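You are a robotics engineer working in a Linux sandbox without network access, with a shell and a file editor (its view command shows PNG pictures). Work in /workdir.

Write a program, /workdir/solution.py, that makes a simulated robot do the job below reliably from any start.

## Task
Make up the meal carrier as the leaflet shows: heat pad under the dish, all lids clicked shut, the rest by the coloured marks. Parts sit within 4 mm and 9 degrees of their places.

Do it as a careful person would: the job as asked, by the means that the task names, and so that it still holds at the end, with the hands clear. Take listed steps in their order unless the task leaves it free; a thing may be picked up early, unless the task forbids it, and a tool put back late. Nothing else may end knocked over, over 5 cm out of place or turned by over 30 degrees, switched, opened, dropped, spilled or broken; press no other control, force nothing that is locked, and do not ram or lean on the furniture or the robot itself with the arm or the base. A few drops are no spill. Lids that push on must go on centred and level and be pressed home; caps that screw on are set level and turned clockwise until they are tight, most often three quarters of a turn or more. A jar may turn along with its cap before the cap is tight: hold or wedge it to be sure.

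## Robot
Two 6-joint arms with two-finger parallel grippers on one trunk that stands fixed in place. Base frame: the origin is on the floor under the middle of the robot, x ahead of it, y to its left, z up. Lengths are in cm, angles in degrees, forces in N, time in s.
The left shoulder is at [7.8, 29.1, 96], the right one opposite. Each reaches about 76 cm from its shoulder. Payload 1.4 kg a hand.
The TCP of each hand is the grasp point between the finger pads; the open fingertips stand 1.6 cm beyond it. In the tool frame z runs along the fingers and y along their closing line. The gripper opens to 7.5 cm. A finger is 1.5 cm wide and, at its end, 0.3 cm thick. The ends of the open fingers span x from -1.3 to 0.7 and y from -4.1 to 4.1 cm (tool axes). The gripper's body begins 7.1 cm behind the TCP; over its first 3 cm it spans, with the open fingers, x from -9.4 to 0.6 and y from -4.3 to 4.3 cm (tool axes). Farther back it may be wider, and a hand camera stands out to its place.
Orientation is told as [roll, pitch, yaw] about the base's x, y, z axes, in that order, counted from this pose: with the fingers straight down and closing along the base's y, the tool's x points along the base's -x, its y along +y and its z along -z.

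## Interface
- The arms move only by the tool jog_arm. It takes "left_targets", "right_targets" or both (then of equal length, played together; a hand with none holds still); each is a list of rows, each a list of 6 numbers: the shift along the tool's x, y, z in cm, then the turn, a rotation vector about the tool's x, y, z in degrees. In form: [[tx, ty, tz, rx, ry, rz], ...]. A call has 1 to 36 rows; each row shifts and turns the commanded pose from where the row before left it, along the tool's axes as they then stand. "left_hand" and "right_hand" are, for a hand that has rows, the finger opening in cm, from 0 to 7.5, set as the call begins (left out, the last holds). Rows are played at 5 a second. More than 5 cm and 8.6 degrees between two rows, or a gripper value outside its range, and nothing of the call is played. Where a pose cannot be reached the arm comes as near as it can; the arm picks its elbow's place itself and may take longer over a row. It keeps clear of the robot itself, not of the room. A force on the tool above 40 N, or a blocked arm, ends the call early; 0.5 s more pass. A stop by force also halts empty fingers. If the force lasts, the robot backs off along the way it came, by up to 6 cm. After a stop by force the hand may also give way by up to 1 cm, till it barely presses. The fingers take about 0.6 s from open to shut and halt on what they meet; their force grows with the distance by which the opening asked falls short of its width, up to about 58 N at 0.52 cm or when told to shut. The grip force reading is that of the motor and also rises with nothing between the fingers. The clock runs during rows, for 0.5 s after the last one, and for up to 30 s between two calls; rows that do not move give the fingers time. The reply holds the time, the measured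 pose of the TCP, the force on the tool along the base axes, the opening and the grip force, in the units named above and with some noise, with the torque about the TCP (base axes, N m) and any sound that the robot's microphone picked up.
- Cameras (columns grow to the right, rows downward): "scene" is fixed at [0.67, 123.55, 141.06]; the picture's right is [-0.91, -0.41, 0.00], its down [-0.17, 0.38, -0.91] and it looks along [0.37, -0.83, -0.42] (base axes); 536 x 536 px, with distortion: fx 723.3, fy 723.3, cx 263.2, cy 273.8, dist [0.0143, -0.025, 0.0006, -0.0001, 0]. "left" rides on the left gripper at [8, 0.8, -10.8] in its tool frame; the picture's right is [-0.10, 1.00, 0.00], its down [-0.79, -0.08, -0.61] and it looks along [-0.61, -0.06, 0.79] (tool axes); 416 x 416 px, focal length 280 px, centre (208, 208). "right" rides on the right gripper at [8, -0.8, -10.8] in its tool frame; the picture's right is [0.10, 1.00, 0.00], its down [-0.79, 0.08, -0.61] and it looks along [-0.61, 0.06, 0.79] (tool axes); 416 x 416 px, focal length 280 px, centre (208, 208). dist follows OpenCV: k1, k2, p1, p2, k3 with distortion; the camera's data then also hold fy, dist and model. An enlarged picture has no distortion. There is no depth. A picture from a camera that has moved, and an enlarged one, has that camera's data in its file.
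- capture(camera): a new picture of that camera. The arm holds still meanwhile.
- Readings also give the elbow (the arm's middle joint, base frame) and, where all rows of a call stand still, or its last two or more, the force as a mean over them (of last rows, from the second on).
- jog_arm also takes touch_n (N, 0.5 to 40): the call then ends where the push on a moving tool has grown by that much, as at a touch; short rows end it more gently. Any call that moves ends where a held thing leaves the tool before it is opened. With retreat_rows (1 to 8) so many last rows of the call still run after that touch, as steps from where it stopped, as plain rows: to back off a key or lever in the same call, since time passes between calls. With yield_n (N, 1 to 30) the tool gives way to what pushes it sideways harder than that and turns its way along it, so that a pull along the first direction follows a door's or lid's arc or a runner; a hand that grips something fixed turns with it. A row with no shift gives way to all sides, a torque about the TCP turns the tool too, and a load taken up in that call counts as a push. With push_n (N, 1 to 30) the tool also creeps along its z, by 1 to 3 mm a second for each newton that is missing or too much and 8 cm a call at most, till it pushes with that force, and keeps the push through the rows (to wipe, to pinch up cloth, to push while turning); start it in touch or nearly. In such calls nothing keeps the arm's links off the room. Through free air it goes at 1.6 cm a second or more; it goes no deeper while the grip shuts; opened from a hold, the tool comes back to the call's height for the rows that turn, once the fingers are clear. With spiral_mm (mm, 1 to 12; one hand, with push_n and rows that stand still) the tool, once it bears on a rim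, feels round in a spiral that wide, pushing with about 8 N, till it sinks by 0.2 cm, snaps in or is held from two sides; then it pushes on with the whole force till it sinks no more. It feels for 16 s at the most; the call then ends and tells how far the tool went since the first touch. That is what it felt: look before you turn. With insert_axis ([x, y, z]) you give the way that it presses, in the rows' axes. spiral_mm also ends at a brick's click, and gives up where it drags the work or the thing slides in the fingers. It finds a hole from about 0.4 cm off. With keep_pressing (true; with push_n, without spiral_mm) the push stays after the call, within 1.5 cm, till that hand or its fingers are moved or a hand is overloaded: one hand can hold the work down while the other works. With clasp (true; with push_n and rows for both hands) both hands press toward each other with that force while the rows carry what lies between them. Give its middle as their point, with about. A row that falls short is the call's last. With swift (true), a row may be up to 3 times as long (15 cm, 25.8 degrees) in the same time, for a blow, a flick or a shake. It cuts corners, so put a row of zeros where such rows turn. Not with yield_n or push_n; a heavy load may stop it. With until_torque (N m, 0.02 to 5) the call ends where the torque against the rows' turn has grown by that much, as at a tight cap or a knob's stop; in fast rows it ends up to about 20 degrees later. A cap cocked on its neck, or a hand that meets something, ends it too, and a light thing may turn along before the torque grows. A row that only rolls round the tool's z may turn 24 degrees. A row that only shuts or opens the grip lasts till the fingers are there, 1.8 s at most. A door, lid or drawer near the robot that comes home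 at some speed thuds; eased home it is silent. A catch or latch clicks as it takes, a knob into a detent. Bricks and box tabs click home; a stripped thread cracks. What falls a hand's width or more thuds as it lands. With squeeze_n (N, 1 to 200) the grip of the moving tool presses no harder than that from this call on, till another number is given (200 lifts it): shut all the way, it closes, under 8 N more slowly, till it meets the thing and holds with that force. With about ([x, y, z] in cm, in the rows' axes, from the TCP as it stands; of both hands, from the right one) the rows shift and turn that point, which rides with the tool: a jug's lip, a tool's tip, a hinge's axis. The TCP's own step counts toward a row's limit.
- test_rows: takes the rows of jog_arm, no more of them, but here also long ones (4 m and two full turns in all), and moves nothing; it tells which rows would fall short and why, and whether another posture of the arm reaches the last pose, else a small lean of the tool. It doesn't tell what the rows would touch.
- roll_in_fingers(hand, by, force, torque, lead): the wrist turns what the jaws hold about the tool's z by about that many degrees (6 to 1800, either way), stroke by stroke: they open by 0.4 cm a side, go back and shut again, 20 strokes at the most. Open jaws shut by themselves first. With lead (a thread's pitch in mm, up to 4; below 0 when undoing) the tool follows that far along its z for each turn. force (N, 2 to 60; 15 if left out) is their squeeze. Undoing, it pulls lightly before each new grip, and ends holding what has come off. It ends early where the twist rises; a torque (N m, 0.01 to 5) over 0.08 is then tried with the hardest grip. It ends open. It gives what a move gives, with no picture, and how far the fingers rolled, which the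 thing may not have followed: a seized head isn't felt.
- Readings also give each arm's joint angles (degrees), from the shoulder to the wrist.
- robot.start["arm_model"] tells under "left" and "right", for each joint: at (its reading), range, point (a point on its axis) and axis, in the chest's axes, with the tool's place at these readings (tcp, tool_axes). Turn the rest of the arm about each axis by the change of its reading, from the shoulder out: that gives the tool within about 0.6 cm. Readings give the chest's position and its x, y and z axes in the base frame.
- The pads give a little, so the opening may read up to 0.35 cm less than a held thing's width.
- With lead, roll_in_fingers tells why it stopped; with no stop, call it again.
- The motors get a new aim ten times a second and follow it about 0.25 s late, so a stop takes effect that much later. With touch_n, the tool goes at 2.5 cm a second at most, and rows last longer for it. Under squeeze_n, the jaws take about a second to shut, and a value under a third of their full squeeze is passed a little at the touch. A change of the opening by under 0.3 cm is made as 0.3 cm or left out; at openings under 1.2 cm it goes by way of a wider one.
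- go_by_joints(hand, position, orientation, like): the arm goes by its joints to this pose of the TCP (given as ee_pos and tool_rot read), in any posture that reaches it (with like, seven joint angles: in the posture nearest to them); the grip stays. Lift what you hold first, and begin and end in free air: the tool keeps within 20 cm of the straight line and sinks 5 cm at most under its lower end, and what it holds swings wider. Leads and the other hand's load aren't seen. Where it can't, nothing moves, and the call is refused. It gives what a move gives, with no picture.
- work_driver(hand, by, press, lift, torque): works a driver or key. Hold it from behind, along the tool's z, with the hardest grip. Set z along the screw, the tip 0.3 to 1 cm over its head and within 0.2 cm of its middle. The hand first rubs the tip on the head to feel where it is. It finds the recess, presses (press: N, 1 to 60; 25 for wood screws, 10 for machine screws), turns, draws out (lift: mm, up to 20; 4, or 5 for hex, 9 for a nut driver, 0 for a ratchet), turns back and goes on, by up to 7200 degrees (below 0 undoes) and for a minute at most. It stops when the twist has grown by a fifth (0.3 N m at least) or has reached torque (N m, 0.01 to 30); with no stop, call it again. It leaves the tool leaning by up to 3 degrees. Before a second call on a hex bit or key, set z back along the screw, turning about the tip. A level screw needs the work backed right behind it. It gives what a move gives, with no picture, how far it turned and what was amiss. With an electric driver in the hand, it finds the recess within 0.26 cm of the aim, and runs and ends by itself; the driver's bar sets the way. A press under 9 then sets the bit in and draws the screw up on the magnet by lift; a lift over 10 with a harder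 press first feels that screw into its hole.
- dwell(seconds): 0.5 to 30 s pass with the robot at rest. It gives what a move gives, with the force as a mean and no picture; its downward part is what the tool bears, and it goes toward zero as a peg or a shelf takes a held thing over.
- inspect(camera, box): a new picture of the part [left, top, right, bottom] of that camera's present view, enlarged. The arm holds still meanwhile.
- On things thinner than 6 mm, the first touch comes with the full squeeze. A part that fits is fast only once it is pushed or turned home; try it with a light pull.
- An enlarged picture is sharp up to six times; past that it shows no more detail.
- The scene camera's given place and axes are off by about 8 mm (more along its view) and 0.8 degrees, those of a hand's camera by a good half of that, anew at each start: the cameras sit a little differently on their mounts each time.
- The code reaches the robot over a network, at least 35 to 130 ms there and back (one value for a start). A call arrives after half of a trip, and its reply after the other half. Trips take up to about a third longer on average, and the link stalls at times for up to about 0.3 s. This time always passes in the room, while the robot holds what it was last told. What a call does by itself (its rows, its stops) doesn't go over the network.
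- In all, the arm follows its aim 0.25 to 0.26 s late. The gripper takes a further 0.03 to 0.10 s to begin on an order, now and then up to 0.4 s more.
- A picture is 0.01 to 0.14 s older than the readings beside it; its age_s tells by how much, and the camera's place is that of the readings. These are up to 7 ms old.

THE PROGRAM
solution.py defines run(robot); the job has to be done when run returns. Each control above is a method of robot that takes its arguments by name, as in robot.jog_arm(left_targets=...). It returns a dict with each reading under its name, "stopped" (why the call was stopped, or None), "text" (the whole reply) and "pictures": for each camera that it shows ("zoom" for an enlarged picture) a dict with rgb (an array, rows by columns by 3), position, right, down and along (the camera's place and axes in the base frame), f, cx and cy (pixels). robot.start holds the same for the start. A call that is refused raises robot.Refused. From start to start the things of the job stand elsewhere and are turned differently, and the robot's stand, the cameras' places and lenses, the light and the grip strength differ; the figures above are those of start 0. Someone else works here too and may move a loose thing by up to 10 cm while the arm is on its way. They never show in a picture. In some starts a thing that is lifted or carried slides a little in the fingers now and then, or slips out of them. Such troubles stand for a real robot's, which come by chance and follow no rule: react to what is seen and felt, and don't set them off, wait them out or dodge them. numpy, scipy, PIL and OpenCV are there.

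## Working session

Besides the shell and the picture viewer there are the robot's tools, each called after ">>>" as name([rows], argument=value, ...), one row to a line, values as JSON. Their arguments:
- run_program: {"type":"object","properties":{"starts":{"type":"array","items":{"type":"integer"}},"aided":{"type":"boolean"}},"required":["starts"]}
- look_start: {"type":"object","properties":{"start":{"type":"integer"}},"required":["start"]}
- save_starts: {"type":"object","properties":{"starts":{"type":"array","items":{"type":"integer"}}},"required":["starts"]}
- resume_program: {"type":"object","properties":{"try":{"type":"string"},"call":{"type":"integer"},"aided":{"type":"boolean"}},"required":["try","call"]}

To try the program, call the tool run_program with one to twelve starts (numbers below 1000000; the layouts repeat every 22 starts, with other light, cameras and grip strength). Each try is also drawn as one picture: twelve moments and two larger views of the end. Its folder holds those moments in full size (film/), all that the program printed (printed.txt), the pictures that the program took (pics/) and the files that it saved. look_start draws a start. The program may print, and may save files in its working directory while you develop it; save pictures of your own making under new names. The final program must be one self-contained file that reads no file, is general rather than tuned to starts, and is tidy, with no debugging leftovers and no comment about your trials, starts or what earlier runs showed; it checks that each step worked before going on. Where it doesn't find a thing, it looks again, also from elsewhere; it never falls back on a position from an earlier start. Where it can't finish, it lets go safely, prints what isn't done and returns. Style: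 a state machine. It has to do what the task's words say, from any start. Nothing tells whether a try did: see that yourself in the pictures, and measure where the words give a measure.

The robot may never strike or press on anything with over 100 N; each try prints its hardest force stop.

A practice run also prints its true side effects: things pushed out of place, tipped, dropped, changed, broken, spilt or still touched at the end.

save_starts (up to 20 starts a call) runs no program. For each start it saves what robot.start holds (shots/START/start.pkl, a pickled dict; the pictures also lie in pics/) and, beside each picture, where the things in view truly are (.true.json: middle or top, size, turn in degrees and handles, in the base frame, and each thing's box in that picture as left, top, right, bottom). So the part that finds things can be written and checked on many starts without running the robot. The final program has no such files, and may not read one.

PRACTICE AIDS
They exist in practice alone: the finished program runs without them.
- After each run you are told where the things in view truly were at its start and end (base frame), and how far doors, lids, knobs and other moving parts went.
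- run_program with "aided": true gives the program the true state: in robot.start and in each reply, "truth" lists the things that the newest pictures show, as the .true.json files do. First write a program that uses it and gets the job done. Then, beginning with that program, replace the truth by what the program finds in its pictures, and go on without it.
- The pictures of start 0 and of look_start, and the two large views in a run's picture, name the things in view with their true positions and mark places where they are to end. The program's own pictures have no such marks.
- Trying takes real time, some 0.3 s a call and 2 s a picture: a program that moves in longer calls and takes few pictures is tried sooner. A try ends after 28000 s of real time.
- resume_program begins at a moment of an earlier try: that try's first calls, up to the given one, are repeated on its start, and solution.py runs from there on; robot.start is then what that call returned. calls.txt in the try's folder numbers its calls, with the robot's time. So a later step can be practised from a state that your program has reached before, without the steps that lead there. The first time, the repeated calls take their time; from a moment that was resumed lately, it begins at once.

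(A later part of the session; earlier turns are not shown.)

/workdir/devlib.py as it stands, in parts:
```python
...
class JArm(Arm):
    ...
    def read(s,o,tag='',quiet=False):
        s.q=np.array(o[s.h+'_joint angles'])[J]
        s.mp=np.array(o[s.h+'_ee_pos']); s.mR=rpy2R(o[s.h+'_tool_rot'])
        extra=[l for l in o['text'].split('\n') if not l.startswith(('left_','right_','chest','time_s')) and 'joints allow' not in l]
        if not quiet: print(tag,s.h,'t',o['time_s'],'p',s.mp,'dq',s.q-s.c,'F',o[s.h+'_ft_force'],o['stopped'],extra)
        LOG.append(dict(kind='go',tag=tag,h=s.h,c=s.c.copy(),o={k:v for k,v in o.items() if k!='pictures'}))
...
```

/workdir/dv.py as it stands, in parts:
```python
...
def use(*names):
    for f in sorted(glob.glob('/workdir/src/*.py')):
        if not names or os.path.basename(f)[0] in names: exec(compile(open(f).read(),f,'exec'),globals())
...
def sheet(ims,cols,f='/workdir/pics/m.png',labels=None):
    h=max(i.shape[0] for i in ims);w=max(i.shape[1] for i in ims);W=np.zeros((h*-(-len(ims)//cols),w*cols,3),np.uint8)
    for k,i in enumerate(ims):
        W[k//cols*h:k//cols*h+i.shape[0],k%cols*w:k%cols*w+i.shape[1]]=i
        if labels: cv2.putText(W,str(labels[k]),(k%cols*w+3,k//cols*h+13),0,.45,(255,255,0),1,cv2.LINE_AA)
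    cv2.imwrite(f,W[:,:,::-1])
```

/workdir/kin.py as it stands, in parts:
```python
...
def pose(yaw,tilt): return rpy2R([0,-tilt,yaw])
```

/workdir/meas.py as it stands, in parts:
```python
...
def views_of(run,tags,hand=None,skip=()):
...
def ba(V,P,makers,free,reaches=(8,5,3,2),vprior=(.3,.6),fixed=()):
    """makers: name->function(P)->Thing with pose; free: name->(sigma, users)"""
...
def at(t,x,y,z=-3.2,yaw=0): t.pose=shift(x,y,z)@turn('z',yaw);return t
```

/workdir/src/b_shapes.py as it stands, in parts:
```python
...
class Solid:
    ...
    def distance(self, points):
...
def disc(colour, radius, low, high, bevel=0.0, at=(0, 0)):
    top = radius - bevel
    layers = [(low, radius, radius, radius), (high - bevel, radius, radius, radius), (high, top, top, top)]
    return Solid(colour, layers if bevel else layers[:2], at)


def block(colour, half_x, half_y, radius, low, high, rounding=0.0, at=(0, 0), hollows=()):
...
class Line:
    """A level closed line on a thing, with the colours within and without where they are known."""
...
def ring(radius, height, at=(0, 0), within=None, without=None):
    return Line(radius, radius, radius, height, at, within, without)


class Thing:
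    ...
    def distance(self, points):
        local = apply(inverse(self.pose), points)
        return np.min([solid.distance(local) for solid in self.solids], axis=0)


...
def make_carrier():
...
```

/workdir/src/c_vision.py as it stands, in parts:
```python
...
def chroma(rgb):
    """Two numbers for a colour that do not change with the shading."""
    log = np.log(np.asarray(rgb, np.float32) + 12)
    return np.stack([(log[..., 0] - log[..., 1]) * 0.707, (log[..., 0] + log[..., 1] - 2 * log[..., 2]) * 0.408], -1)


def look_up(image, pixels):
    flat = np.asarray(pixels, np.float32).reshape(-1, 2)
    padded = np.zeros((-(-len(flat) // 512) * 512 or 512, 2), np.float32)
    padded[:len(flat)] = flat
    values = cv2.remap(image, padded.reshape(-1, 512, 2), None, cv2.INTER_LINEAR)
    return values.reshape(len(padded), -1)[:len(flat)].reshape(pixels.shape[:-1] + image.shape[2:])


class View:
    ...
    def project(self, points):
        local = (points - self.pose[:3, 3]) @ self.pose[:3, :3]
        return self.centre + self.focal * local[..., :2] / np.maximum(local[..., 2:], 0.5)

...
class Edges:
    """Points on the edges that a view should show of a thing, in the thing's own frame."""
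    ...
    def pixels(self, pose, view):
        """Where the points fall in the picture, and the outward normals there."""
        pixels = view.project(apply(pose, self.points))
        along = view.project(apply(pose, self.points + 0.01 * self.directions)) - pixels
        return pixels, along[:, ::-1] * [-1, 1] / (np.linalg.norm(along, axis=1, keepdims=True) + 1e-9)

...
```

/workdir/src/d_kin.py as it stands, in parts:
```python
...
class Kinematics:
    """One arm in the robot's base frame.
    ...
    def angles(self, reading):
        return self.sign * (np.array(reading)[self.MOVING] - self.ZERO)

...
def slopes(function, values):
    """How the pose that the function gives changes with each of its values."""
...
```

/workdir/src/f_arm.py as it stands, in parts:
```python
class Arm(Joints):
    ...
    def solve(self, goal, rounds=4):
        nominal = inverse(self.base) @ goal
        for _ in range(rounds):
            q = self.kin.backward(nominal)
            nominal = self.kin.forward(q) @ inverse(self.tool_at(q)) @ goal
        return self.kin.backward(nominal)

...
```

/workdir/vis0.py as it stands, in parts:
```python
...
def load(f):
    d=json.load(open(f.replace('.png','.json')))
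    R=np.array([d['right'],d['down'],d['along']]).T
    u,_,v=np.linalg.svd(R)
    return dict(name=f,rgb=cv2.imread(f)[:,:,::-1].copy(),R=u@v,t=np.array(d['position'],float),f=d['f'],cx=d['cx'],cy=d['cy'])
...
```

View /workdir/pics/m.png

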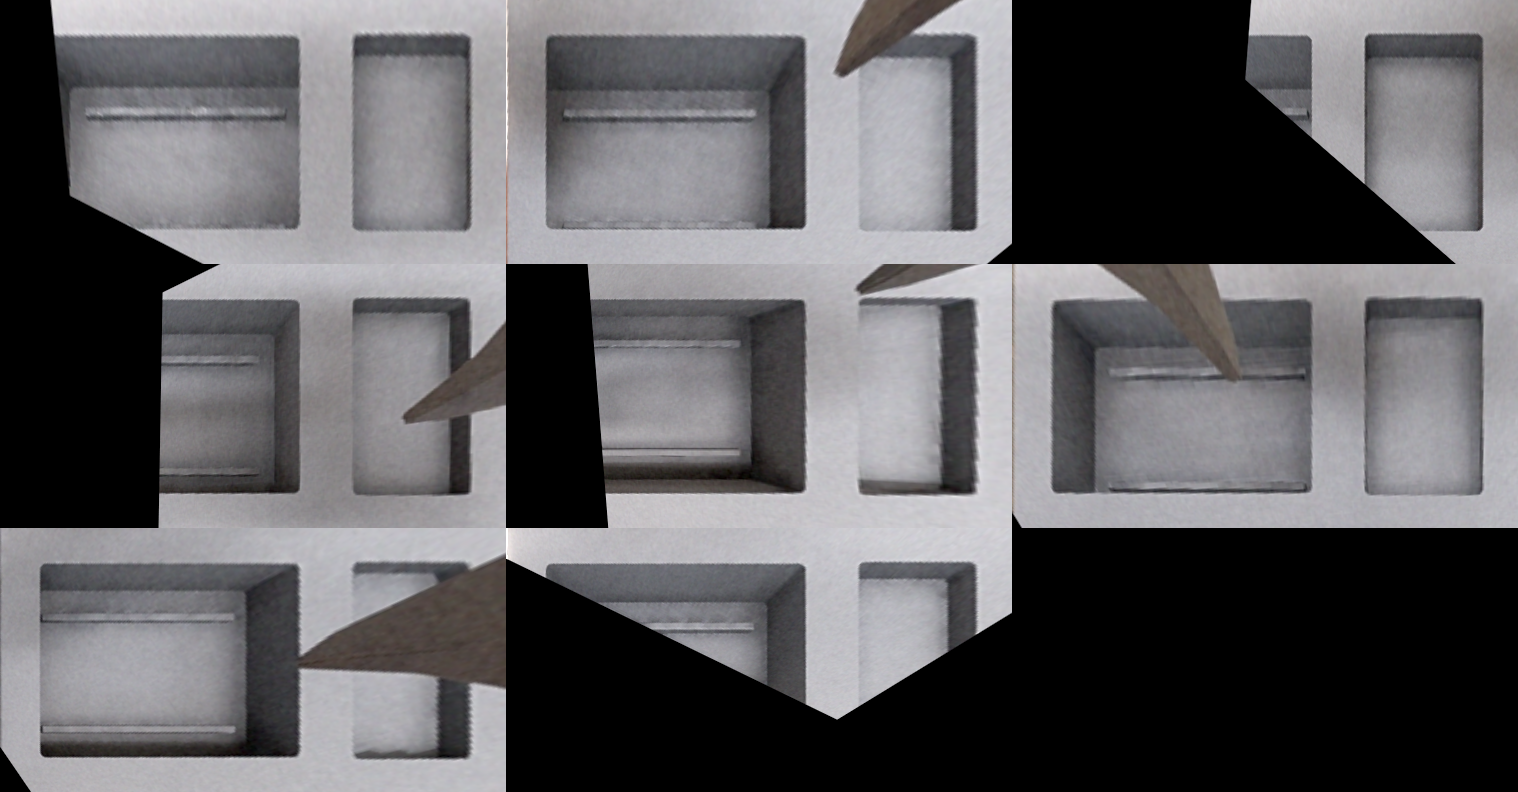

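```bash
cd /workdir; cat > m3.py <<'EOF'
exec(open('/workdir/meas.py').read())
V=views_of('010_start4',('cal',),'left')+views_of('011_start2',('cal',))+views_of('010_start4',('tray',),'left')[10:]
P={k:v[-1] for k,v in {**ROUND_POCKETS,**OBLONG_POCKETS}.items()};P.update({'soup pot':2.5,'pea pot':2.5,'custard pot':2.5,'roll':1.5,'dish':3.0,'rx':2.9,'rh':.2,'rw':.15,'rl':5.3})
def sweep(name,vals):
    out=[]
    for d in vals:
        hs=[];ls=[]
        if name in ROUND_POCKETS:
            c,at_,h,*_=ROUND_POCKETS[name];t=Thing('c',[block(None,13,18,1.5,-3.6,0,hollows=[disc(None,h+.03,-5,5,at=at_)])],[ring(h,-d,at_)])
        else:
            c,at_,a,b,_=OBLONG_POCKETS[name];t=Thing('c',[block(None,13,18,1.5,-3.6,0,hollows=[block(None,a+.03,b+.03,.3,-5,5,at=at_)])],[Line(a,b,.3,-d,at_)])
        S=[]
        for v in V:
            e=Edges(t,np.eye(4),v)
            if not len(e.points): continue
            px,n=e.pixels(np.eye(4),v);p0=v.project(e.points*[1,1,0]);k=abs(np.sum((px-p0)*n,1))>3
            g=np.log(v.rgb.mean(2)+10);S+=list((look_up(g,px-n)-look_up(g,px+n))[k])
        out.append(np.mean(S) if len(S)>10 else 0)
    out=np.array(out);print(name,vals[np.argmax(abs(out))].round(2),(out*100).round().astype(int))
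for n in list(ROUND_POCKETS)+list(OBLONG_POCKETS): sweep(n,np.arange(.4,3.7,.1))
def rect(v,z,x0,x1,y0,y1,s=22):
    g=np.mgrid[x1:x0:-1/s,y1:y0:-1/s].transpose(1,2,0);return look_up(v.rgb,v.project(np.dstack([g,np.full(g.shape[:2],z)])))
ims=[]
for k in (6,7,8):
    v=V[k];im=(255*(rect(v,-2.9,-7,5,3,18,40)/255*1.8).clip(0,1)**.8).astype(np.uint8);ims.append(im)
sheet(ims,3)
EOF
python3 m3.py
```

```text
soup pot 2.2 [-5 -3 -2 -3 -4 -5 -5 -4 -4 -3 -3 -1  0  1  4  8 16 28 32 26 16  9  5  5  7  9 10  7  6  6  7  8  6]
pea pot 2.2 [-3 -1 -3 -5 -6 -7 -7 -7 -8 -8 -7 -6 -4 -4 -3  2 13 30 38 31 19 11  8  7  8  9  9  8  8  9  8  8  8]
custard pot 2.2 [  1  -3  -3  -4  -6  -8 -10 -10 -10 -10 -10  -9  -8  -7  -5   0  12  31  42  35  20  12   8   7   7   8  10  11  11  12  14  17  17]
cup 2.6 [-1 -4 -3 -5 -7 -8 -9 -9 -8 -8 -7 -6 -6 -5 -4 -3 -3 -1  0  3 13 31 42 37 23 11  7  8  9 10  9  8  9]
butter 0.8 [-2 -1 19 51 57 36 14  5  4  4  4  4  4  4  3  3  3  2  2  1  1  1  1  0  1  1  2  1  1  1  5  7  8]
jam 0.7 [-5  3 32 62 61 34 13  5  4  4  5  5  4  3  3  3  2  2  1  1  1  1  1  1  1  1  1  1  1  1  1  1  1]
salt 1.6 [ 0  0 -3 -3 -3 -6 -4  0  2  4 12 29 38 30 20 17 18 21 26 31 28 17 16 15 26 31 23 13 12  7  7 15  0]
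pepper 1.6 [-1 -2 -2 -2 -1 -2 -3 -4 -3  3 17 36 37 24 10  4  4  5  6  6  7 10 11 11  9  9 10 12 14 15 12  9  9]
peg 1.7 [ 1 19  4  6 10 18 25 35 32 27 23 25 32 45 39 28 13  0  0  0  0  0  0  0  0  0  0  0  0  0  0  0  0]
dish 3.0 [-3 -1 -3 -3 -4 -4 -4 -4 -4 -4 -4 -5 -5 -6 -6 -6 -6 -6 -6 -6 -6 -5 -2  5 19 34 35 23  8  2  2  3  4]
roll 1.2 [-3 -5 -5 -4 -1  6 25 49 51 31 14  8  7  7  7  7  6  6  5  5  4  4  4  3  3  3  3  3  2  2  2  2  2]
fork 0.8 [-5 -4 27 55 56 39 22 13  9  8  8  8  9  9  8  8  7  6  6  6  5  5  4  4  3  2  2  1  0  0 -1 -1 -1]
spoon 0.7 [-5  5 36 57 55 42 24 12  6  4  4  4  5  5  5  5  5  5  5  5  5  4  4  4  4  3  3  3  2  2  2  1  1]
```

View /workdir/pics/m.png

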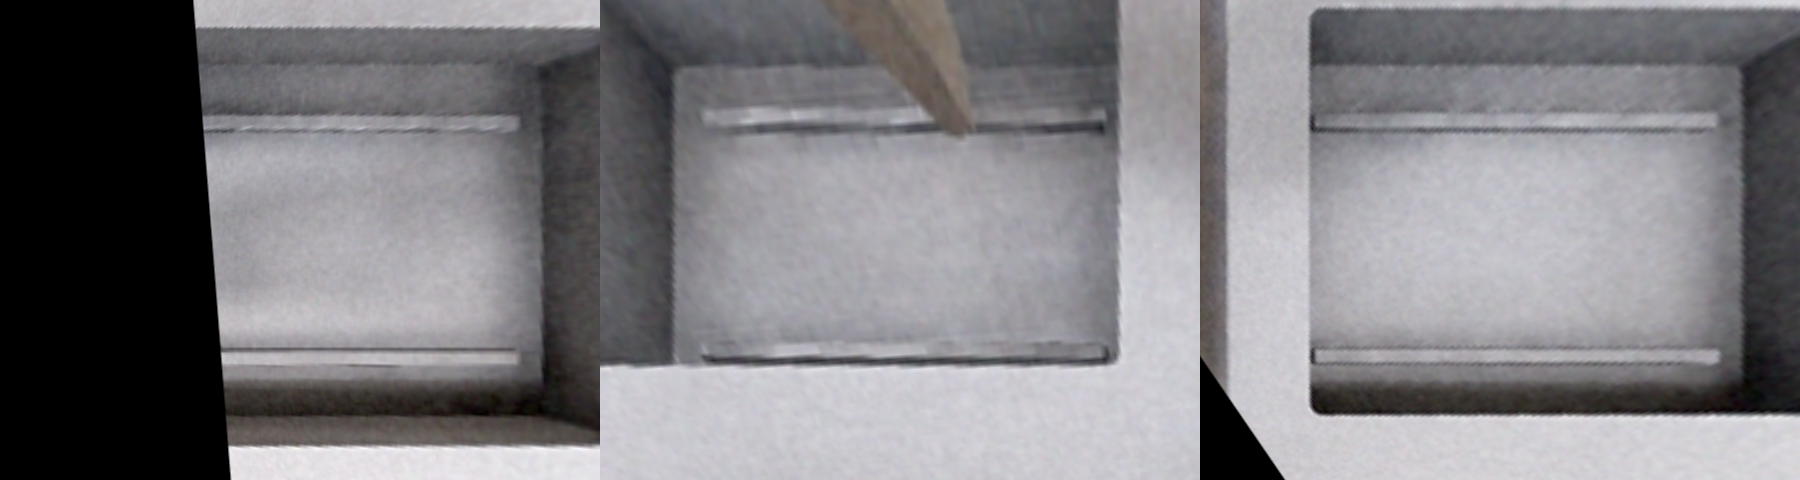

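```bash
cd /workdir; cat > m4.py <<'EOF'
exec(open('/workdir/meas.py').read())
VL=views_of('010_start4',('tray',),'left');VR=views_of('011_start2',('tray',))
for V,f in((VL,'m2.pkl'),(VR,'m1.pkl')):
    D=dict(pickle.load(open(f,'rb'))[0])
    for v in V: v.pose=D.get(v.i,v.pose)
W={v.i:v for v in VL+VR}
def ray(v,u,w):
    d=v.pose[:3,:3]@np.r_[(np.array([u,w])-v.centre)/v.focal,1];return v.pose[:3,3],d/np.linalg.norm(d)
def tri(*obs):
    A=np.zeros((3,3));b=np.zeros(3)
    for i,u,w in obs:
        o,d=ray(W[i],u,w);M=np.eye(3)-np.outer(d,d);A+=M;b+=M@o
    return np.linalg.solve(A,b)
def onz(i,u,w,z):
    o,d=ray(W[i],u,w);return o+d*(z-o[2])/d[2]
print('leaf bottom right',tri((30,62,8),(18,264,165),(24,200,198),(51,82,115)))
print('leaf bottom left',tri((51,404,8),(52,282,24),(30,357,110),(42,126,174)))
print('leaf top left',tri((52,300,244),(30,338,275)), 'top right',tri((30,40,236),(52,80,262)))
def rect(v,z,x0,x1,y0,y1,s=14):
    g=np.mgrid[x1:x0:-1/s,y1:y0:-1/s].transpose(1,2,0);im=look_up(v.rgb,v.project(np.dstack([g,np.full(g.shape[:2],z)]))).astype(np.uint8).copy()
    for x in range(x0,x1):
        if x%5==0: cv2.line(im,(0,int((x1-x)*s)),(20,int((x1-x)*s)),(255,0,255));cv2.putText(im,str(x),(22,int((x1-x)*s)+4),0,.4,(255,0,255))
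    for y in range(y0,y1):
        if y%5==0: cv2.line(im,(int((y1-y)*s),0),(int((y1-y)*s),20),(255,0,255));cv2.putText(im,str(y),(int((y1-y)*s)-8,32),0,.4,(255,0,255))
    return im
ims=[rect(W[41],-2.6,-19,20,16,50),rect(W[45],-2.6,-19,20,16,50),rect(W[10],-2.6,-19,20,-50,-16),rect(W[11],-2.6,-19,20,-50,-16)]
sheet(ims,4)
# pasta level
for z in np.arange(-1.2,1.2,.2):
    R=[look_up(W[i].rgb,W[i].project(np.dstack([np.mgrid[-11.5:-6.5:.05,25:31:.2].transpose(1,2,0),np.full((100,30),z)]))).mean((1,2)) for i in(41,44,49)]
    R=[r-gaussian_filter1d(r,8) for r in R];print(round(z+3.2,1),np.corrcoef(R)[[0,0,1],[1,2,2]])
# roll
class Loaf(Solid):
    def __init__(s,c,a,b,h,p,q,m):
        super().__init__(c,[(0,a,b,b),(h,a,b,b)]);t=np.linspace(0,2*np.pi,40,endpoint=False);pw=lambda x,e:np.sign(x)*abs(x)**e
        s.corners=np.vstack([np.c_[a*pw(np.cos(u),q)*pw(np.cos(t),p),b*pw(np.cos(u),q)*pw(np.sin(t),p),np.full(40,m+(h-m if u>0 else m)*pw(np.sin(u),q))] for u in np.radians(np.arange(-85,86,10))])
P=dict(a=4.25,b=2.5,h=4,p=.75,q=.75,m=2,x=9.8,y=40.28)
MK=dict(roll=lambda P:at(Thing('roll',[Loaf(CRUST,P['a'],P['b'],P['h'],P['p'],P['q'],P['m'])]),P['x'],P['y']))
ba([v for v in VL if v.i<=50],P,MK,dict(a=.1,b=.1,h=.1,p=.2,q=.2,m=.3,x=.05,y=.05),reaches=(5,4,3,3,2,2),vprior=(.01,.01))
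EOF
python3 m4.py
```

```text
leaf bottom right [ 17.79 -20.61  -3.39]
leaf bottom left [17.89 21.12 -3.33]
leaf top left [20.25 20.39 22.12] top right [ 27.26 -20.73  21.31]
2.0 [ 0.9  -0.52 -0.48]
2.2 [ 0.93 -0.19 -0.1 ]
2.4 [0.95 0.51 0.48]
2.6 [0.96 0.87 0.76]
2.8 [0.97 0.68 0.7 ]
3.0 [0.96 0.02 0.04]
3.2 [ 0.94 -0.37 -0.31]
3.4 [ 0.91 -0.46 -0.43]
3.6 [ 0.9  -0.45 -0.38]
3.8 [ 0.86 -0.52 -0.49]
4.0 [ 0.83 -0.03 -0.15]
4.2 [0.77 0.58 0.57]
{'a': (4.21, 0.03), 'b': (2.52, 0.01), 'h': (3.85, 0.06), 'p': (0.76, 0.02), 'q': (0.57, 0.03), 'm': (1.0, 0.07), 'x': (9.81, 0.03), 'y': (40.26, 0.01)}
{'roll': [491, 372]}
```

View /workdir/pics/m.png

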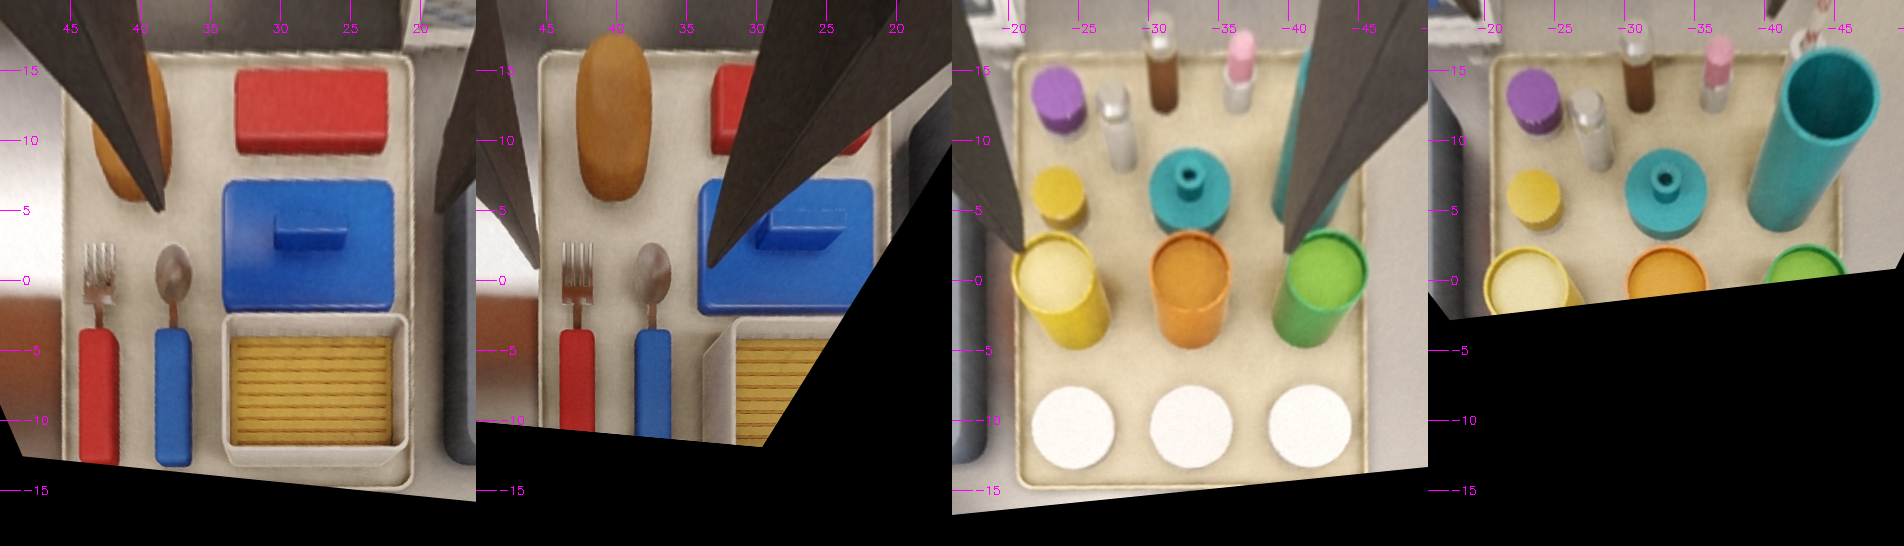

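```bash
cd /workdir; ls runs/*; sed -n 1,40p runs/008_start3/solution.py; cat id2.py | head -40; head -c 1500 runs/010_start4/calls.txt
```

```text
runs/002_start0:
calls.txt
film
film.png
pics
printed.txt
solution.py

runs/003_start0:
calls.txt
film
film.png
log.pkl
pics
printed.txt
solution.py

runs/004_start3:
calls.txt
film
film.png
log.pkl
pics
printed.txt
solution.py

runs/005_start6:
calls.txt
film
film.png
log.pkl
pics
printed.txt
solution.py

runs/007_start3:
calls.txt
film
film.png
log.pkl
pics
printed.txt
solution.py

runs/008_start3:
calls.txt
film
film.png
log.pkl
pics
printed.txt
solution.py

runs/009_start4:
calls.txt
film
film.png
pics
printed.txt
solution.py

runs/010_start4:
calls.txt
film
film.png
log.pkl
pics
printed.txt
solution.py

runs/011_start2:
calls.txt
film
film.png
log.pkl
pics
printed.txt
solution.py
import pickle
for f in ('a_head','d_kin','e_joints'): exec(open(f'/workdir/src/{f}.py').read())
np.set_printoptions(precision=2,suppress=True,linewidth=200)
def P(x,y,z,yaw,tilt): return shift(x,y,z)@turn('z',yaw)@turn('y',-tilt)@FINGERS_DOWN
def goto(A,T,n=None,tag='',**k):
    g=A.kin.backward(T)
    if n is None:
        d=difference(T,A.kin.forward(A.q));n=int(max(np.linalg.norm(d[:3])/2.5,np.linalg.norm(d[3:])/6))+2
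    A.follow(np.linspace(A.q,g,n+1)[1:],**k);A.learn()
def run(robot):
    L=Joints(robot,'left');LOG=[]
    rng=np.random.default_rng(0)
    for T in [P(50,12,88,-20,15),P(58,15,88,-15,28)]:
        for i in range(2): goto(L,shift(2,3,3)@T@turn('z',5)@turn('x',4));goto(L,T)
        print(L.lag)
        mid=(L.lag[1]+L.lag[-1])/2;half=(L.lag[1]-L.lag[-1])/2
        L.play([L.motors+mid])
        for js in ([0,3,4,5],[1,4],[2]):
          for hold in (1,2):
            for x in (0,.2,.4,.6,.8,1.1,1.5):
              out=[]
              for s in (1,-1):
                q0=L.motors.copy();c=q0+mid;b=c.copy();b[js]+=s*(half+x*np.array([.5,1,1,1,1,1]))[js]
                L.play([b]*hold+[c],rest=1);out.append((L.motors-q0)[js]);LOG.append((js,hold,x,s,L.motors-q0))
              print(js,hold,x,*out)
    pickle.dump(LOG,open('log.pkl','wb'))
from vis0 import *
from kin import *
L=pickle.load(open('runs/005_start6/log.pkl','rb'))
S0=pickle.load(open('shots/6/start.pkl','rb'))
K=Kin(S0,'left')
def qq(o,h='left'):
    q=np.array(o[h+'_joint angles'])[J];p,R,Jm=K.jac(q)
    e=np.array(o[h+'_ee_pos'])-p;A=np.radians(Jm[:3])
    return q+np.linalg.solve(A.T@A/.01**2+np.eye(6)/.03**2,A.T@e/.01**2)
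for j in range(6):
    E=[e for e in L if e.get('tag')==f'j{j}']
    c=np.array([e['c'][j] for e in E]);Q=np.array([qq(e['o']) for e in E])
    print(j,'c-q',np.round(c-Q[:,j],2).tolist());print('   step',np.round(np.diff(Q[:,j]),2).tolist());print('   others',Q[-1]-Q[0],np.ptp(Q,axis=0))
for e in L[-12:]:
    if e['kind']=='go': print(e['tag'],e['o']['ee_pos'] if 0 else e['o']['left_ee_pos'],qq(e['o'])-e['c'],e['o']['left_ft_force'],e['o']['left_torque'])
1 1.8 s jog_arm
2 1.9 s capture
3 4.5 s jog_arm
4 4.5 s capture
5 4.7 s capture
6 5.4 s capture
7 8.3 s jog_arm
8 8.3 s capture
9 10.4 s jog_arm
10 10.5 s capture
11 12.8 s jog_arm
12 12.8 s capture
13 14.9 s jog_arm
14 15.0 s capture
15 18.2 s jog_arm
16 18.3 s capture
17 20.4 s jog_arm
18 20.4 s capture
19 25.1 s jog_arm
20 25.2 s capture
21 28.9 s jog_arm
22 29.0 s capture
23 31.4 s jog_arm
24 31.5 s capture
25 32.8 s jog_arm
26 32.8 s capture
27 34.3 s jog_arm
28 34.3 s capture
29 35.8 s jog_arm
30 35.9 s capture
31 37.3 s jog_arm
32 37.4 s capture
33 38.8 s jog_arm
34 38.9 s capture
35 40.4 s jog_arm
36 40.4 s capture
37 41.9 s jog_arm
38 41.9 s capture
39 43.4 s jog_arm
40 43.5 s capture
41 44.9 s jog_arm
42 45.0 s capture
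43 46.4 s jog_arm
44 46.5 s capture
45 47.9 s jog_arm
46 48.0 s capture
47 49.4 s jog_arm
48 49.5 s capture
49 50.9 s jog_arm
50 51.0 s capture
51 52.4 s jog_arm
52 52.5 s capture
53 53.9 s jog_arm
54 54.0 s capture
55 55.4 s jog_arm
56 55.5 s capture
57 56.9 s jog_arm
58 57.0 s capture
59 58.4 s jog_arm
60 58.5 s capture
61 60.0 s jog_arm
62 60.0 s capture
63 61.5 s jog_arm
64 61.5 s capture
65 63.0 s jog_arm
66 63.0 s capture
67 64.5 s jog_arm
68 64.6 s capture
69 66.0 s jog_arm
70 66.1 s capture
71 67.5 s jog_arm
72 67.6 s capture
73 69.0 s jog_arm
74 69.1 s capture
75 70.5 s jog_arm
76 70.6 s capture
77 72.0 s jog_arm
78 72.1 s capture
79 73.5 s jog_arm
80 73.6 s capture
81 75.1 s jog_arm
82 75.1 s capture
83 76.6 s jog_arm
84 76.7 s capture
85 78
```

```bash
cd /workdir; cat > k1.py <<'EOF'
exec(open('/workdir/dv.py').read());use('a','d')
L=pickle.load(open('runs/005_start6/log.pkl','rb'));S0=pickle.load(open('shots/6/start.pkl','rb'))
K=Kinematics(S0['arm_model']['left'],np.array(S0['chest position']))
X=[];Y=[]
for e in L:
    if e['kind']!='go' or 'c' not in e: continue
    o=e['o'];c=K.sign*(np.array(e['c'])-K.ZERO);q=K.angles(o['left_joint angles'])
    J=slopes(K.forward,q);J[:3]*=.01*180/np.pi
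    tau=J.T@np.r_[o['left_ft_force'],o['left_torque']]
    if abs(c-q).max()<12: X.append(c-q);Y.append(tau)
X=np.array(X);Y=np.array(Y);print(len(X));print(o['text'])
for j in range(6):
    A=np.c_[X[:,j],np.ones(len(X))];p=np.linalg.lstsq(A,Y[:,j],rcond=None)[0];r=Y[:,j]-A@p
    print(j,'Nm/rad',p[0]*57.3,'offset deg',p[1]/p[0],'res deg',r.std()/abs(p[0]),X[:,j].std())
print(np.c_[X,Y][::8])
EOF
python3 k1.py
```

```text
278
time_s: 382.9
left_ee_pos: [47.61, 10.45, 85.9]
left_tool_rot: [0.2, -12.8, -19.0]
left_ft_force: [0.3, 0.4, -3.7]
left_mean force: [-0.2, 0.65, -4.54]
left_torque: [-0.02, -0.09, 0.06]
left_grip_width: 0.0
left_finger_force: 42.3
left_joint angles: [25.1, 43.5, 0.0, 71.3, 52.5, 91.5, 6.0]
left_elbow: [24.3, 21.4, 115.21]
right_ee_pos: [39.88, -24.54, 92.76]
right_tool_rot: [0.8, -8.2, 1.2]
right_ft_force: [0.1, 0.2, -0.4]
right_mean force: [0.05, 0.64, -0.18]
right_torque: [0.02, 0.02, 0.01]
right_grip_width: 7.5
right_finger_force: 0.0
right_joint angles: [8.3, 18.2, 0.0, 94.5, 59.0, 90.2, 7.1]
right_elbow: [16.1, -28.49, 121.1]
left joints allow a turn about the tool's z of: [120.0, -110.0]
chest position: [0.01, -0.01, 95.99]
chest axes: [[1.0, 0.0, 0.0], [0.0, 1.0, 0.0], [0.0, 0.0, 1.0]]
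0 Nm/rad -5.734010673959478 offset deg -0.22313741946516674 res deg 3.003506502131641 0.4884183268407974
1 Nm/rad 7.36436320367794 offset deg 1.3440367091391086 res deg 6.761423218159496 0.9763886046960881
2 Nm/rad -38.08039349636669 offset deg -0.09196582784490105 res deg 2.3505195195412414 1.0766019836867669
3 Nm/rad 3.369480382643063 offset deg 6.54256493954572 res deg 23.290324726873237 1.7158168817201682
4 Nm/rad -4.882508278994606 offset deg 0.08958961272046763 res deg 1.2526961201887812 0.5970295234401459
5 Nm/rad -2.395015290430645 offset deg 0.2391086026626315 res deg 1.91368501626353 0.6515657974424902
[[  0.36   1.76  -1.88  -0.72   1.1    0.98   0.03   1.6    3.74   3.05  -0.08  -0.  ]
 [ -0.34   1.46  -0.88  -0.62   0.9    0.78   0.59   0.14   1.58   1.65   0.14   0.01]
 [  0.06   1.36  -0.78  -0.52   0.8    0.68  -0.13   0.52   1.65   1.49  -0.18  -0.07]
 [  0.36   1.26  -0.58  -0.62   0.8    0.48  -0.69   1.48   3.31   2.64  -0.32  -0.11]
 [  0.26   1.16  -0.48  -0.52   0.8    0.48  -0.87   0.67   2.34   2.11  -0.4   -0.07]
 [ -0.34   1.06  -0.48  -0.52   0.8    0.48   0.21   0.31   1.77   1.73  -0.01   0.04]
 [ -0.24   1.76  -0.38  -0.42   0.7    0.38   0.05   0.61   1.96   1.74  -0.09  -0.06]
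 [ -0.14   0.56  -0.28  -0.52   0.7    0.38   0.17   1.     2.14   1.7   -0.04  -0.03]
 [ -0.14  -1.74  -0.18  -0.42   0.7    0.38   0.17   1.66   1.23   0.32  -0.03  -0.07]
 [ -0.14  -2.14  -0.38  -0.22   0.7    0.38   0.07   0.28  -1.49  -1.71  -0.08  -0.01]
 [ -0.14   0.46  -0.58  -0.02   0.7    0.38  -0.04   0.59   1.1    0.83  -0.13  -0.09]
 [ -0.14   0.56  -0.08   0.08   0.6    0.38   0.    -0.97  -0.95  -0.42  -0.07  -0.04]
 [ -0.04   0.56  -1.28   0.18   0.6    0.38   0.44   0.77   1.11   0.71   0.07   0.03]
 [ -0.14   0.36  -1.28   0.08   0.6    0.38  -0.23   1.76   2.95   2.06  -0.14   0.02]
 [ -0.14   0.36  -1.28   0.08   0.6    0.38  -0.02   1.48   2.05   1.33  -0.09   0.03]
 [ -0.04   0.46  -0.48   0.18   0.6    0.38  -0.04  -1.4   -2.12  -1.39  -0.09  -0.06]
 [ -0.04   0.46  -1.08   1.88   0.5    0.28  -0.09  -0.85  -1.03  -0.66  -0.14  -0.04]
 [ -0.04   0.46  -0.98   0.48   0.5    0.28  -0.08   0.58   1.01   0.71  -0.1    0.  ]
 [ -0.04   0.46  -0.98  -0.72   0.5    0.38  -0.09   0.61   0.74   0.49  -0.12   0.02]
 [ -0.04   0.36  -0.88  -0.82   0.5    0.38   0.07   1.07   1.64   1.16  -0.04   0.  ]
 [ -0.04   0.46  -0.88   1.48   0.5    0.28  -0.14   0.25  -0.08  -0.28  -0.11  -0.02]
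 [ -0.04   0.36  -0.88   0.88   1.1    0.28   0.36   0.69   0.99   0.6    0.02   0.03]
 [ -0.04   0.36  -0.78   0.78   0.1    0.28  -0.11   0.04   0.24   0.18  -0.06   0.01]
 [ -0.04   0.36  -0.78   0.68  -1.4    0.28  -0.06  -0.08  -0.16  -0.12   0.1   -0.01]
 [ -0.04   0.36  -0.78   0.68  -1.1    0.28  -0.23  -0.54  -0.55  -0.3    0.05  -0.02]
 [ -0.04   0.36  -0.68   0.68   0.9    0.28   0.27   0.81   1.55   1.15  -0.03  -0.  ]
 [ -0.04   0.36  -0.78   0.68   0.9   -1.02  -0.06  -0.1    0.16   0.2   -0.03   0.1 ]
 [ -0.04   0.36  -0.68   0.68   0.8   -0.02  -0.06  -0.11   0.37   0.43  -0.15  -0.06]
 [ -0.04   0.36  -0.78   0.68   0.8    0.78   0.31  -0.05  -0.23  -0.23  -0.01  -0.08]
 [ -0.04   0.36  -0.78   0.68   0.8    1.18   0.12   0.03  -0.16  -0.18  -0.13  -0.1 ]
 [ -0.04   0.36  -0.78   0.58   0.8   -0.62  -0.03   0.28   0.35   0.17  -0.1    0.06]
 [  0.23  -1.65   0.08  -0.53  -1.4    0.88   0.52  -0.62  -2.99  -2.37   0.29   0.17]
 [  0.37   1.97  -2.1    1.76  -1.33   0.99  -0.92   1.97   4.03   3.06  -0.21  -0.36]
 [ -7.73  -0.48  -0.78   1.35   0.39  -7.1    0.01  -0.2   -1.39  -1.23   0.08  -0.07]
 [ -0.31   4.29   4.65 -11.19   0.67  -0.72   0.05  -4.52  -4.05  -1.53  -0.02  -0.08]]
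```

```bash
cd /workdir; cat > k1.py <<'EOF'
exec(open('/workdir/dv.py').read());use('a','d')
L=pickle.load(open('runs/005_start6/log.pkl','rb'));S0=pickle.load(open('shots/6/start.pkl','rb'))
K=Kinematics(S0['arm_model']['left'],np.array(S0['chest position']))
X=[];Y=[];Js=[]
for e in L:
    if e['kind']!='go' or 'c' not in e or not str(e.get('tag','')).startswith('j'): continue
    o=e['o'];c=K.sign*(np.array(e['c'])-K.ZERO);q=K.angles(o['left_joint angles'])
    J=slopes(K.forward,q);J[:3]*=.01*180/np.pi
    X.append(c-q);Y.append(np.r_[o['left_ft_force'],o['left_torque']]);Js.append(J)
X=np.array(X);Y=np.array(Y);print(len(X),q);J=np.mean(Js,0);print(J)
A=np.c_[X,np.ones(len(X))];p=np.linalg.lstsq(A,Y,rcond=None)[0];print(p.T);print((Y-A@p).std(0))
print(J.T@p.T*57.3)
print(np.linalg.pinv(J[:3].T))
for e in L[-12:]:
    if e['kind']=='go':
        o=e['o'];print(e['tag'],o['left_ee_pos'],K.sign*(np.array(e['c'])-K.ZERO)-K.angles(o['left_joint angles']),o['left_ft_force'],o['left_torque'])
EOF
python3 k1.py
```

```text
240 [-24.5  42.8  68.3  50.8   0.6  -3.7]
[[ 0.2  -0.07 -0.25 -0.22  0.07  0.01]
 [ 0.44  0.03  0.11  0.1   0.15  0.04]
 [ 0.   -0.46 -0.28 -0.03 -0.   -0.  ]
 [ 0.    0.42  0.42  0.42  0.87  0.28]
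 [-0.    0.91  0.91  0.91 -0.4  -0.11]
 [ 1.    0.    0.    0.    0.3  -0.95]]
[[-3.34 -3.25  2.7   1.84 -0.36  0.1   1.55]
 [-0.62  1.4  -1.24 -0.83  0.3  -0.05 -0.82]
 [-0.96  0.82  1.37  0.41 -0.18 -0.06  0.42]
 [-0.02  0.   -0.01 -0.04 -0.09 -0.04  0.  ]
 [-0.01  0.   -0.02 -0.08  0.04  0.03  0.01]
 [ 0.03  0.    0.03 -0.   -0.02  0.09  0.01]]
[2.84 1.37 0.95 0.03 0.04 0.03]
[[-51.85  -2.05   1.28   0.3    2.61   5.03  -2.13]
 [ 36.99  -4.91 -50.82 -25.     6.72   1.81 -18.48]
 [ 58.1   42.78 -69.76 -43.23   9.89  -0.07 -33.56]
 [ 39.22  47.96 -44.67 -33.65   6.44  -0.75 -24.28]
 [-18.88  -0.62   0.35   0.01  -4.61  -0.96  -0.89]
 [ -6.48   0.43  -2.08  -0.37  -0.5   -5.71  -1.13]]
[[ 0.77  1.13 -1.59 -2.32  0.27  0.03]
 [ 1.68 -0.52  0.73  1.06  0.58  0.17]
 [ 0.   -2.1  -0.23  0.96 -0.    0.02]]
rest [43.97, 5.46, 81.36] [-0.31  2.24  3.78 -8.28  0.67 -0.72] [0.3, 0.5, -0.1] [0.0, 0.02, -0.01]
more [43.98, 5.48, 81.33] [-0.31  3.23  4.27 -9.76  0.67 -0.72] [2.3, -1.9, 3.9] [0.01, 0.14, 0.0]
more [43.94, 5.45, 81.31] [ -0.31   4.29   4.65 -11.19   0.67  -0.72] [6.0, -3.8, 8.3] [0.07, 0.09, 0.02]
more [43.92, 5.44, 81.19] [ -0.21   7.05   4.42 -13.12   0.67  -0.62] [5.3, -3.6, 16.5] [0.06, 0.08, 0.05]
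up [43.75, 5.61, 85.34] [-0.31 -1.82  6.13 -8.67  0.67 -0.82] [-0.3, 0.0, -4.7] [-0.05, -0.09, -0.03]
down [43.92, 5.48, 84.76] [ -0.31  -0.43   7.1  -10.12   0.67  -0.72] [8.4, -5.7, 0.4] [0.05, 0.1, 0.02]
gbj [47.77, 10.36, 87.12] [-0.38 -2.02  1.53 -2.05 -0.09  1.51] [9.8, -3.5, 1.1] [-0.11, 0.17, 0.09]
down [48.06, 10.22, 85.25] [-0.28 -0.31  1.25 -1.47 -0.09  0.71] [5.2, -2.4, 1.3] [0.04, 0.12, 0.1]
up [47.61, 10.45, 85.9] [-0.38 -1.82 -1.57  1.15 -0.09  0.71] [0.3, 0.4, -3.7] [-0.02, -0.09, 0.06]
```

```bash
cd /workdir; cat > c1.py <<'EOF'
exec(open('/workdir/meas.py').read())
VL=views_of('010_start4',('tray','cal'),'left');VR=views_of('011_start2',('tray','cal'))
for V,f in((VL,'m2.pkl'),(VR,'m1.pkl')):
    D=dict(pickle.load(open(f,'rb'))[0])
    for v in V: v.pose=D.get(v.i,v.pose)
C=make_carrier();g=np.mgrid[-12:12:1.,-17:17:1.,0:1].reshape(3,-1).T;g=g[C.distance(g-(0,0,.5))<-.49]
def med(v,p):
    px=v.project(np.atleast_2d(p));k=look_up(v.free,px)>.9
    return np.median(look_up(v.rgb,px[k]),0) if k.sum()>len(k)*.15 else None
for V,pts in((VL,dict(pad=(11.6,27.9,-1.6),lid=(0,28,-2),pasta=(-9,28,-.6),roll=(9.8,40.3,0),spoon=(-8,37.5,-1.3),fork=(-8,42.7,-1.3),tray=(4,38,-3.2),dish=(-4.97,28,1.4))),
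 (VR,dict(soup=(-2.3,-33,-1.5),soupt=(-2.3,-33,1.5),pea=(-2.2,-41.3,-1.5),peat=(-2.2,-41.3,1.5),cus=(-2.3,-24.7,-1.5),cust=(-2.3,-24.7,1.5),cup=(6.1,-41.3,0),cl=(5,-33,-2.1),but=(5.2,-24,-1.3),jam=(12,-23.9,-1.3),salt=(9.15,-28.1,-1.5),pep=(13.4,-31.1,-1.5),peg=(13.5,-36.4,-.3),lid=(-10.6,-33,-2.1),tray=(-7,-29,-3.2)))):
    G=[med(v,g) for v in V if v.i<9 or (V is VR and v.i<10)];print(np.array(G).round().tolist());b=np.array(GREY)/np.median(G,0);print(b)
    for k,p in pts.items():
        M=np.array([m for m in (med(v,p) for v in V if v.i>=10 and v.i<51 and v.i not in(27,29,30)) if m is not None])*b
        print(k,np.median(M,0).round(),np.median(chroma(M),0),np.median(abs(chroma(M)-np.median(chroma(M),0)),0),len(M))
EOF
python3 c1.py
```

```text
[[128.0, 126.0, 130.0], [122.0, 122.0, 126.0], [126.0, 126.0, 129.0], [116.0, 116.0, 119.0], [110.0, 109.0, 111.0], [124.0, 123.0, 126.0], [129.0, 127.0, 130.0], [112.0, 112.0, 115.0], [116.0, 116.0, 119.0]]
[0.97 1.   1.03]
pad [182.  62.  57.] [0.73 0.48] [0.05 0.03] 7
lid [ 41.  82. 158.] [-0.43 -0.72] [0.06 0.05] 8
pasta [149. 106.  39.] [0.22 0.87] [0.01 0.13] 5
roll [165. 115.  62.] [0.23 0.56] [0.01 0.02] 4
spoon [ 47.  84. 149.] [-0.38 -0.63] [0.01 0.01] 5
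fork [158.  41.  36.] [0.83 0.55] [0.03 0.01] 4
tray [190. 182. 170.] [0.03 0.07] [0.01 0.01] 6
dish [194. 188. 183.] [0.02 0.03] [0.   0.01] 6
[[142.0, 143.0, 149.0], [135.0, 137.0, 142.0], [135.0, 136.0, 141.0], [150.0, 151.0, 157.0], [141.0, 142.0, 147.0], [140.0, 141.0, 147.0], [149.0, 151.0, 157.0], [148.0, 149.0, 155.0], [132.0, 133.0, 140.0], [142.0, 142.0, 149.0]]
[0.84 0.85 0.88]
soup [178. 124.  49.] [0.23 0.79] [0.03 0.07] 6
soupt [182. 131.  52.] [0.22 0.72] [0.04 0.05] 7
pea [ 69. 120.  63.] [-0.29  0.36] [0.05 0.1 ] 5
peat [121. 161.  67.] [-0.18  0.52] [0.   0.01] 4
cus [166. 144.  60.] [0.09 0.8 ] [0.04 0.39] 4
cust [198. 191. 145.] [0.04 0.2 ] [0.01 0.04] 5
cup [ 46. 105. 107.] [-0.5 -0.3] [0.02 0.01] 4
cl [ 46. 124. 131.] [-0.58 -0.38] [0.03 0.01] 8
but [178. 155.  53.] [0.1  0.85] [0.01 0.07] 7
jam [129.  86. 147.] [ 0.26 -0.25] [0.01 0.  ] 9
salt [149. 142. 133.] [0.04 0.08] [0.   0.01] 7
pep [82. 52. 31.] [0.27 0.48] [0.01 0.01] 10
peg [187. 146. 160.] [0.16 0.03] [0.01 0.01] 9
lid [202. 200. 202.] [0.01 0.  ] [0. 0.] 4
tray [184. 172. 151.] [0.04 0.12] [0.   0.01] 4
```

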